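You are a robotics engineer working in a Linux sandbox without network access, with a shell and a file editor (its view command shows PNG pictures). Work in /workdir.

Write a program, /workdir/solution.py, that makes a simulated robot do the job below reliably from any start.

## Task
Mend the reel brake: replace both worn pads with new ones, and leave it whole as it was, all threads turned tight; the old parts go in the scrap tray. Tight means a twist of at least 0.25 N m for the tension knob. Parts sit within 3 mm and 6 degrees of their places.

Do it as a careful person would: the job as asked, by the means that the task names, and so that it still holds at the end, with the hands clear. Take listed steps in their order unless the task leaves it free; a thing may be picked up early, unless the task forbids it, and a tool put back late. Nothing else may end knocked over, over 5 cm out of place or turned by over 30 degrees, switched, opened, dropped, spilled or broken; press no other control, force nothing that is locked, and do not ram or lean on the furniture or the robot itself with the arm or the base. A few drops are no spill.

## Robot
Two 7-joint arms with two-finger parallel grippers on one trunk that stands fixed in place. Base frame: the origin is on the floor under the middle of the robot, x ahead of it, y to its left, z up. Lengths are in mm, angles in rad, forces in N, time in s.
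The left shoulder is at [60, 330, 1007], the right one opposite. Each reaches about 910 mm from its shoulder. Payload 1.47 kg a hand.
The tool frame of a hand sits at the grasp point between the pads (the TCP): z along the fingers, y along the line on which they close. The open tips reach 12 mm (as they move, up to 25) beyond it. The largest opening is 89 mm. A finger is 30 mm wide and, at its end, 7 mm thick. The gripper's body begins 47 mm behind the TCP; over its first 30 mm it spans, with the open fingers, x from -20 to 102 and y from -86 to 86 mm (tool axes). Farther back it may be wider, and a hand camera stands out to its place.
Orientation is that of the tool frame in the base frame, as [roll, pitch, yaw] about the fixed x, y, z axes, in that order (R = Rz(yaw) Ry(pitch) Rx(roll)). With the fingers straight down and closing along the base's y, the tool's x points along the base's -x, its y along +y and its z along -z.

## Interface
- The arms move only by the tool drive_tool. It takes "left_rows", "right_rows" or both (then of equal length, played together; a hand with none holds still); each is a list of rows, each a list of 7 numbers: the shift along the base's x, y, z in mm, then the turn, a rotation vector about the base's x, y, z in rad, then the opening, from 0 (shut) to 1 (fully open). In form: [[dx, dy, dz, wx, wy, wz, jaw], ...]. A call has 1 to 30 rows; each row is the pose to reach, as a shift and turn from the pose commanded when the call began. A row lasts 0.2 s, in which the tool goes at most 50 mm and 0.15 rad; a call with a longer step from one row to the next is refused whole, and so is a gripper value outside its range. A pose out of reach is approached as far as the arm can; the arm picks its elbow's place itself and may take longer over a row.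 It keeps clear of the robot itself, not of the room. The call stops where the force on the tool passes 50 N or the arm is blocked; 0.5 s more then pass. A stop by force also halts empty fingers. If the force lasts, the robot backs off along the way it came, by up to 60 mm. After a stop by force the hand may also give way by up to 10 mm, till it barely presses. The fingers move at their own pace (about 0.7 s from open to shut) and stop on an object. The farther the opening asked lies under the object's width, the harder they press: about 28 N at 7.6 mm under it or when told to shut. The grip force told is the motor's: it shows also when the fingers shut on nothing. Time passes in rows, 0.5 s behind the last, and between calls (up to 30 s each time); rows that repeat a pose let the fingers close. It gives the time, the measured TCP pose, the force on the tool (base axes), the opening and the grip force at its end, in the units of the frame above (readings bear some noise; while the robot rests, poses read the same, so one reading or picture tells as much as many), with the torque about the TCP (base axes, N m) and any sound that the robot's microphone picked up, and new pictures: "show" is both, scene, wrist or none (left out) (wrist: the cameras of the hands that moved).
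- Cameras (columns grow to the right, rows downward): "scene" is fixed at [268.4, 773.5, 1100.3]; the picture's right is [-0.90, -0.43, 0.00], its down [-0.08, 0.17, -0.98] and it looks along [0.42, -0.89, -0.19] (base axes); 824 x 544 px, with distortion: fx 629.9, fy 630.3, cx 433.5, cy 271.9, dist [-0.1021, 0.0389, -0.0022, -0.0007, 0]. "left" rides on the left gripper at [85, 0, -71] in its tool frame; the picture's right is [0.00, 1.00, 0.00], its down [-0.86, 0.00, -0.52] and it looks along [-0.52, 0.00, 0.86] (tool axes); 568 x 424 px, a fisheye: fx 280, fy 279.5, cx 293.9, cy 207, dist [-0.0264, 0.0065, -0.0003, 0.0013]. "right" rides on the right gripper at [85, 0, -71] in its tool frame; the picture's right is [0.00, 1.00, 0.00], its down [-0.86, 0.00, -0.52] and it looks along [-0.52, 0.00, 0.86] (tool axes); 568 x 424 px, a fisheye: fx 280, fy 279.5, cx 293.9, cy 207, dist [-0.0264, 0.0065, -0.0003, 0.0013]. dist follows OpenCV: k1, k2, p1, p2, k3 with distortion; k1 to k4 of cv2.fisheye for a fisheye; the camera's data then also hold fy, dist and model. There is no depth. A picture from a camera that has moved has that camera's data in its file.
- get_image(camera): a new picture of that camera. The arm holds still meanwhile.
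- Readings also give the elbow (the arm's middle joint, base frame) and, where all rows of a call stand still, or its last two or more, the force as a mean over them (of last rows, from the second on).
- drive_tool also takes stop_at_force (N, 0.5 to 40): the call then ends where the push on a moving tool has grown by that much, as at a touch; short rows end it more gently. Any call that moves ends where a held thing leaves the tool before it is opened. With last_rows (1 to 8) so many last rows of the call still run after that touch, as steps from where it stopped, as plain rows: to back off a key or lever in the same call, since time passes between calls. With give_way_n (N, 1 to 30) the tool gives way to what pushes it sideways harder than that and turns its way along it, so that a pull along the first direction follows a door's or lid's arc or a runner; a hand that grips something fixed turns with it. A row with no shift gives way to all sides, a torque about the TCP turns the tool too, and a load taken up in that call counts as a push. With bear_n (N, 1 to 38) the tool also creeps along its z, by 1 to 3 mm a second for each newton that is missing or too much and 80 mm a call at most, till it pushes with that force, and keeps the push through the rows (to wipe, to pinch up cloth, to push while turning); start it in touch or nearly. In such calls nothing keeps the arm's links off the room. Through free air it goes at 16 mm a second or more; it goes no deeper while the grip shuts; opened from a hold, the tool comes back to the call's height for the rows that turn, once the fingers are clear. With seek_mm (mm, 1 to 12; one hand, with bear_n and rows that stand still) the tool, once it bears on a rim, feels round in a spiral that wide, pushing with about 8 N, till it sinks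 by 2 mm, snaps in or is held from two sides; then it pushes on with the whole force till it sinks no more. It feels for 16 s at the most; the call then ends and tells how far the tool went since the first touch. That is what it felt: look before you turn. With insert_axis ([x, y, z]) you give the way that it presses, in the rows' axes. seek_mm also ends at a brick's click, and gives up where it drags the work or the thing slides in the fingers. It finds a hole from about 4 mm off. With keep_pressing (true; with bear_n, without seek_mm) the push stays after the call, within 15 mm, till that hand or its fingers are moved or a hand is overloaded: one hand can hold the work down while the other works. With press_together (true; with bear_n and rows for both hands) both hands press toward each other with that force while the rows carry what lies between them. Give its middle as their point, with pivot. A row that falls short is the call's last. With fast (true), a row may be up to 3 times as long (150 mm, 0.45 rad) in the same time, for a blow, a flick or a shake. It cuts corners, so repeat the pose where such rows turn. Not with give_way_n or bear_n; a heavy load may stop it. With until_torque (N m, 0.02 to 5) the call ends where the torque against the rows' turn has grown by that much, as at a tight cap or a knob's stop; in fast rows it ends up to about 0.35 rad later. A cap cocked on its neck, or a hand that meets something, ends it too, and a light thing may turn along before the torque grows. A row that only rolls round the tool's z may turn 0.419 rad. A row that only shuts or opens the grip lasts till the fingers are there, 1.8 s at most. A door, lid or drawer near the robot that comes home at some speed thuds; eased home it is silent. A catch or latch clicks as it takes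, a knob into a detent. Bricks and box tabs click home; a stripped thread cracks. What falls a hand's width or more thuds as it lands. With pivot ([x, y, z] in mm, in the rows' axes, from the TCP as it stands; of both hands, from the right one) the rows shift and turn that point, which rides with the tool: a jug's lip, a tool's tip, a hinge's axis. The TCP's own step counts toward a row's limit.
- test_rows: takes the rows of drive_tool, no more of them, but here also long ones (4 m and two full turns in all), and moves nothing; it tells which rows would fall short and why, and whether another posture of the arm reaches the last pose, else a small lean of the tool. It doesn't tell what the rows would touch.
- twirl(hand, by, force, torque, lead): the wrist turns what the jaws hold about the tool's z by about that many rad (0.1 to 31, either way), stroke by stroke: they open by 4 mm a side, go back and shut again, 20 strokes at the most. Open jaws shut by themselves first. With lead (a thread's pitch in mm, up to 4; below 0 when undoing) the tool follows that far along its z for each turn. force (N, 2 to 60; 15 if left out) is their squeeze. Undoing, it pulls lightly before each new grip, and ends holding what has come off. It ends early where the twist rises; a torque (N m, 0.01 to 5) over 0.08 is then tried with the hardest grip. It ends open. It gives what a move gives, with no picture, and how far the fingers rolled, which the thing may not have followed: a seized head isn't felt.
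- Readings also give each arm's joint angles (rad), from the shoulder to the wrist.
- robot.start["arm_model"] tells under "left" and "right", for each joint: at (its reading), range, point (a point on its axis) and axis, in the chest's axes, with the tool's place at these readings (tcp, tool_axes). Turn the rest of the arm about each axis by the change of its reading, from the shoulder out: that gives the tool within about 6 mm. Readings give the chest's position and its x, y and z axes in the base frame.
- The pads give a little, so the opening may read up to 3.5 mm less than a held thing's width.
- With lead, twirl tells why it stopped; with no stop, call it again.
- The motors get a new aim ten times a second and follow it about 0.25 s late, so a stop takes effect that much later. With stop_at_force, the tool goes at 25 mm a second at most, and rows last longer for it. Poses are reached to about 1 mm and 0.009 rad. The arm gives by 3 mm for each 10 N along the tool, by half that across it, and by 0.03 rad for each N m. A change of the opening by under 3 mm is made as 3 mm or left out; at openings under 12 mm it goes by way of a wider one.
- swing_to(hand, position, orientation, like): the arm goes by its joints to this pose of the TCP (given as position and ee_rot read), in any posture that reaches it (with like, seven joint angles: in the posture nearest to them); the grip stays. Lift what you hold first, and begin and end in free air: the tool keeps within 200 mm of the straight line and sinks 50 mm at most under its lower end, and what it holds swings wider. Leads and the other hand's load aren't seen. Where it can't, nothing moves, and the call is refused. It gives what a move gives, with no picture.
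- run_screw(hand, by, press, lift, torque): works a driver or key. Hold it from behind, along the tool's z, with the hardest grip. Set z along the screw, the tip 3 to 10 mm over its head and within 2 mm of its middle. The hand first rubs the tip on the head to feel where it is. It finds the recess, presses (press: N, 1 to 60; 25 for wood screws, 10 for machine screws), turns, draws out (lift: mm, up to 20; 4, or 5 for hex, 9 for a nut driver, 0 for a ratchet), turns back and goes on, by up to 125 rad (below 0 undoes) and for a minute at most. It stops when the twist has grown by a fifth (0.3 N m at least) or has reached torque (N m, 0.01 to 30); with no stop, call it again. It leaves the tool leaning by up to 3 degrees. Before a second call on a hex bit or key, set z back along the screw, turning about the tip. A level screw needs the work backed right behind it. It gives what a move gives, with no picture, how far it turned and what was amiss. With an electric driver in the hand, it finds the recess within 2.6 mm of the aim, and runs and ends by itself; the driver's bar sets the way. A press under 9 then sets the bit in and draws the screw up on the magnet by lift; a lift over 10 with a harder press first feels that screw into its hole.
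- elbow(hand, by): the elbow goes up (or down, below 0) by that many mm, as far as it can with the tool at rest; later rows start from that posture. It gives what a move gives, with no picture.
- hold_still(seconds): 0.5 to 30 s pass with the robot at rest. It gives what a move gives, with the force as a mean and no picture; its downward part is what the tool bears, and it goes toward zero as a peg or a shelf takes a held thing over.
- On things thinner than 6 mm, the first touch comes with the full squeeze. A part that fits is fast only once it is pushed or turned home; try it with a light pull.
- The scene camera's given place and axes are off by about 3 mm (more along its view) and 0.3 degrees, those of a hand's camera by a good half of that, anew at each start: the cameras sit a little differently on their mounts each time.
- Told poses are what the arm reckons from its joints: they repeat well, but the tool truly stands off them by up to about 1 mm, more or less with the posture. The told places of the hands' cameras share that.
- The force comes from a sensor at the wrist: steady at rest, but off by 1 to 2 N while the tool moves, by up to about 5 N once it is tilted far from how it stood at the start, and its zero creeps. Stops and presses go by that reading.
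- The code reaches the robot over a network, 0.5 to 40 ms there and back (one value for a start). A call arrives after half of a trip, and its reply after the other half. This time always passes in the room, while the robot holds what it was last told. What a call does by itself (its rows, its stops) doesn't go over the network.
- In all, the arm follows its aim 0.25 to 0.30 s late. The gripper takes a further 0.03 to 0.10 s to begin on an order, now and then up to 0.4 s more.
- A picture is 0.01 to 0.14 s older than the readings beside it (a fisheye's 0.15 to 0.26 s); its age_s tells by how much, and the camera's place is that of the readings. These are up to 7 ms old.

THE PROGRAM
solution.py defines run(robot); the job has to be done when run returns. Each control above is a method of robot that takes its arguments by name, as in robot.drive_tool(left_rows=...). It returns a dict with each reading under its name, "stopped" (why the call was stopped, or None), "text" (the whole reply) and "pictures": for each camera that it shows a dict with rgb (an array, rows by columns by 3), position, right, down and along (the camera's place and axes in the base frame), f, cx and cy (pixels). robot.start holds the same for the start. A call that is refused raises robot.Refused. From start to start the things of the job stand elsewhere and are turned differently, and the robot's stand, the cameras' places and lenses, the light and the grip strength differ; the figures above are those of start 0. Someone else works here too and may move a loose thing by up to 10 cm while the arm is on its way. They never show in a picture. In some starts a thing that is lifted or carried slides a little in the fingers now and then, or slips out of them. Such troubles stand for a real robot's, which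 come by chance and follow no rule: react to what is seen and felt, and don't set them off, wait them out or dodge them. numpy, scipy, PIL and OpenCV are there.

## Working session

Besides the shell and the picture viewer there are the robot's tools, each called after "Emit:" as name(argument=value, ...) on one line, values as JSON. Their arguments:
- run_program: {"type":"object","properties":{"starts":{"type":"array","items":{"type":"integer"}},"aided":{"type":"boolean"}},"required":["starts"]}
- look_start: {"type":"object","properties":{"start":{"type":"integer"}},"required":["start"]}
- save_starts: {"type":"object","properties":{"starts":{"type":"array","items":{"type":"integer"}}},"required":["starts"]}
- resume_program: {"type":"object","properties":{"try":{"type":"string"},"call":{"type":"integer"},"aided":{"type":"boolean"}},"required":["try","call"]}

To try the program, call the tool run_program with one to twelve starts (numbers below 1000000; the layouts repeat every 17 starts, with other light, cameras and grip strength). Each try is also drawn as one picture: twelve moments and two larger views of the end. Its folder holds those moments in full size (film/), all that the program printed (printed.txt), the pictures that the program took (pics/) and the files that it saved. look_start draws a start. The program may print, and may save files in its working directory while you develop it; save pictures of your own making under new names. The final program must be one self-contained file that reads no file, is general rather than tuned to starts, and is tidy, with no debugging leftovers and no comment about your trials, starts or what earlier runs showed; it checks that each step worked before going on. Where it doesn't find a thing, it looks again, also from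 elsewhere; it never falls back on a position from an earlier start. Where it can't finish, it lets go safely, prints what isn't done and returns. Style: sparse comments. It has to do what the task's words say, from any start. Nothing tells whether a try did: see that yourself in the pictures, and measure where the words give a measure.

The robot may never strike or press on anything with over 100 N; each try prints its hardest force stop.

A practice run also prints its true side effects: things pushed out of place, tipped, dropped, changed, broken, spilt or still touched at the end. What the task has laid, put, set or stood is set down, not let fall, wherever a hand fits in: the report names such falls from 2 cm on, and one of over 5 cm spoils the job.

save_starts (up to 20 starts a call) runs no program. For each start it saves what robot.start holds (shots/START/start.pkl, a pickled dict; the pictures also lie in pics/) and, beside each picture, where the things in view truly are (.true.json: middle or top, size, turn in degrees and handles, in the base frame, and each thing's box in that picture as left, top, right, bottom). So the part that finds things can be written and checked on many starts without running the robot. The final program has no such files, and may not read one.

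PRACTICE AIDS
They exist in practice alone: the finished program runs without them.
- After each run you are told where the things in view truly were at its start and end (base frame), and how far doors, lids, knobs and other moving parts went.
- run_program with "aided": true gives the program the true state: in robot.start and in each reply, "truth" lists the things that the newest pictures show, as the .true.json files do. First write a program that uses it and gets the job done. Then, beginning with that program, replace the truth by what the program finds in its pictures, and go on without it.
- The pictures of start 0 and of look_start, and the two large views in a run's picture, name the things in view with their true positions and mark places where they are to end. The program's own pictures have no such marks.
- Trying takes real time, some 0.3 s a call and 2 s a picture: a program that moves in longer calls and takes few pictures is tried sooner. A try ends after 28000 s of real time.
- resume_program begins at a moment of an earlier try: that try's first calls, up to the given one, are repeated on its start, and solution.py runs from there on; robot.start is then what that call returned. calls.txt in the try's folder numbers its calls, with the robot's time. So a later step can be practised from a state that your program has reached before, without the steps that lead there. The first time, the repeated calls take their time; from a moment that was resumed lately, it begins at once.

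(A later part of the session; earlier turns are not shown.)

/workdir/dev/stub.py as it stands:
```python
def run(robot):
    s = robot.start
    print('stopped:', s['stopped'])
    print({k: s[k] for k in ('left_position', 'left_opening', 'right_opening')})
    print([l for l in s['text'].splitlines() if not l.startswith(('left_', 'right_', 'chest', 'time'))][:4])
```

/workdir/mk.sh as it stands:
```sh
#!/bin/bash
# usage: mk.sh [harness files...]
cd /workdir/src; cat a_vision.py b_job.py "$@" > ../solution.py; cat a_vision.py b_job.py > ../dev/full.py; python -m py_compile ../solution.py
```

Emit:
resume_program(try="036_start6004", call=386)

```text
start 6004: the program ran to its end; ended at 616 s after 0 calls; force stops 0; side effects: brake knob is still touched; picture: runs/039_start6004/film.png
truly, at the start (base frame, mm): brake pad middle [563.0, 198.0, 755.0], turned -106.0 degrees; brake disc middle [630.0, 30.0, 811.0], turned -90.0 degrees; brake pad middle [654.0, 172.0, 755.0], turned -106.0 degrees; pressure plate middle [630.0, 30.0, 829.0], turned -90.0 degrees; coil spring middle [630.0, 30.0, 850.0], turned -90.0 degrees; spring collar middle [630.0, 30.0, 870.0], turned -90.0 degrees; tension knob middle [630.0, 30.0, 886.0], turned -90.0 degrees; worn pad middle [630.0, 30.0, 801.0], turned -90.0 degrees; worn pad middle [630.0, 30.0, 821.0], turned -90.0 degrees; scrap tray top [534.0, -249.0, 744.0], turned -74.0 degrees
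truly, at the end (base frame, mm): brake pad middle [631.0, 30.0, 821.0], turned -121.0 degrees; brake disc middle [630.0, 30.0, 811.0], turned -92.0 degrees; brake pad middle [630.0, 30.0, 801.0], turned -121.0 degrees; pressure plate middle [630.0, 30.0, 829.0], turned -92.0 degrees; coil spring middle [631.0, 31.0, 850.0], turned -90.0 degrees; spring collar middle [630.0, 31.0, 870.0], turned -91.0 degrees; tension knob middle [630.0, 30.0, 896.0], turned -148.0 degrees; worn pad middle [563.0, -243.0, 747.0], turned -60.0 degrees; worn pad middle [503.0, -268.0, 747.0], turned -109.0 degrees; scrap tray top [534.0, -249.0, 744.0], turned -74.0 degrees; pad rest middle [608.0, 184.0, 746.0], turned -105.0 degrees; reel brake leaflet middle [897.0, -77.0, 873.0], turned -106.0 degrees; scrap tray middle [534.0, -249.0, 755.0], turned -74.0 degrees
stopped: stopped in row 2 (left hand): the force on the tool changed by as much as was asked; the commanded pose now lies on the row's line, as far along as the tool got
{'left_position': [630.3, 30.8, 918.7], 'left_opening': 44.5, 'right_opening': 63.2}
["left joints allow a turn about the tool's z of: [5.585, -1.047]", "stopped in row 2 (left hand): the force on the tool changed by as much as was asked; the commanded pose now lies on the row's line, as far along as the tool got"]
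```

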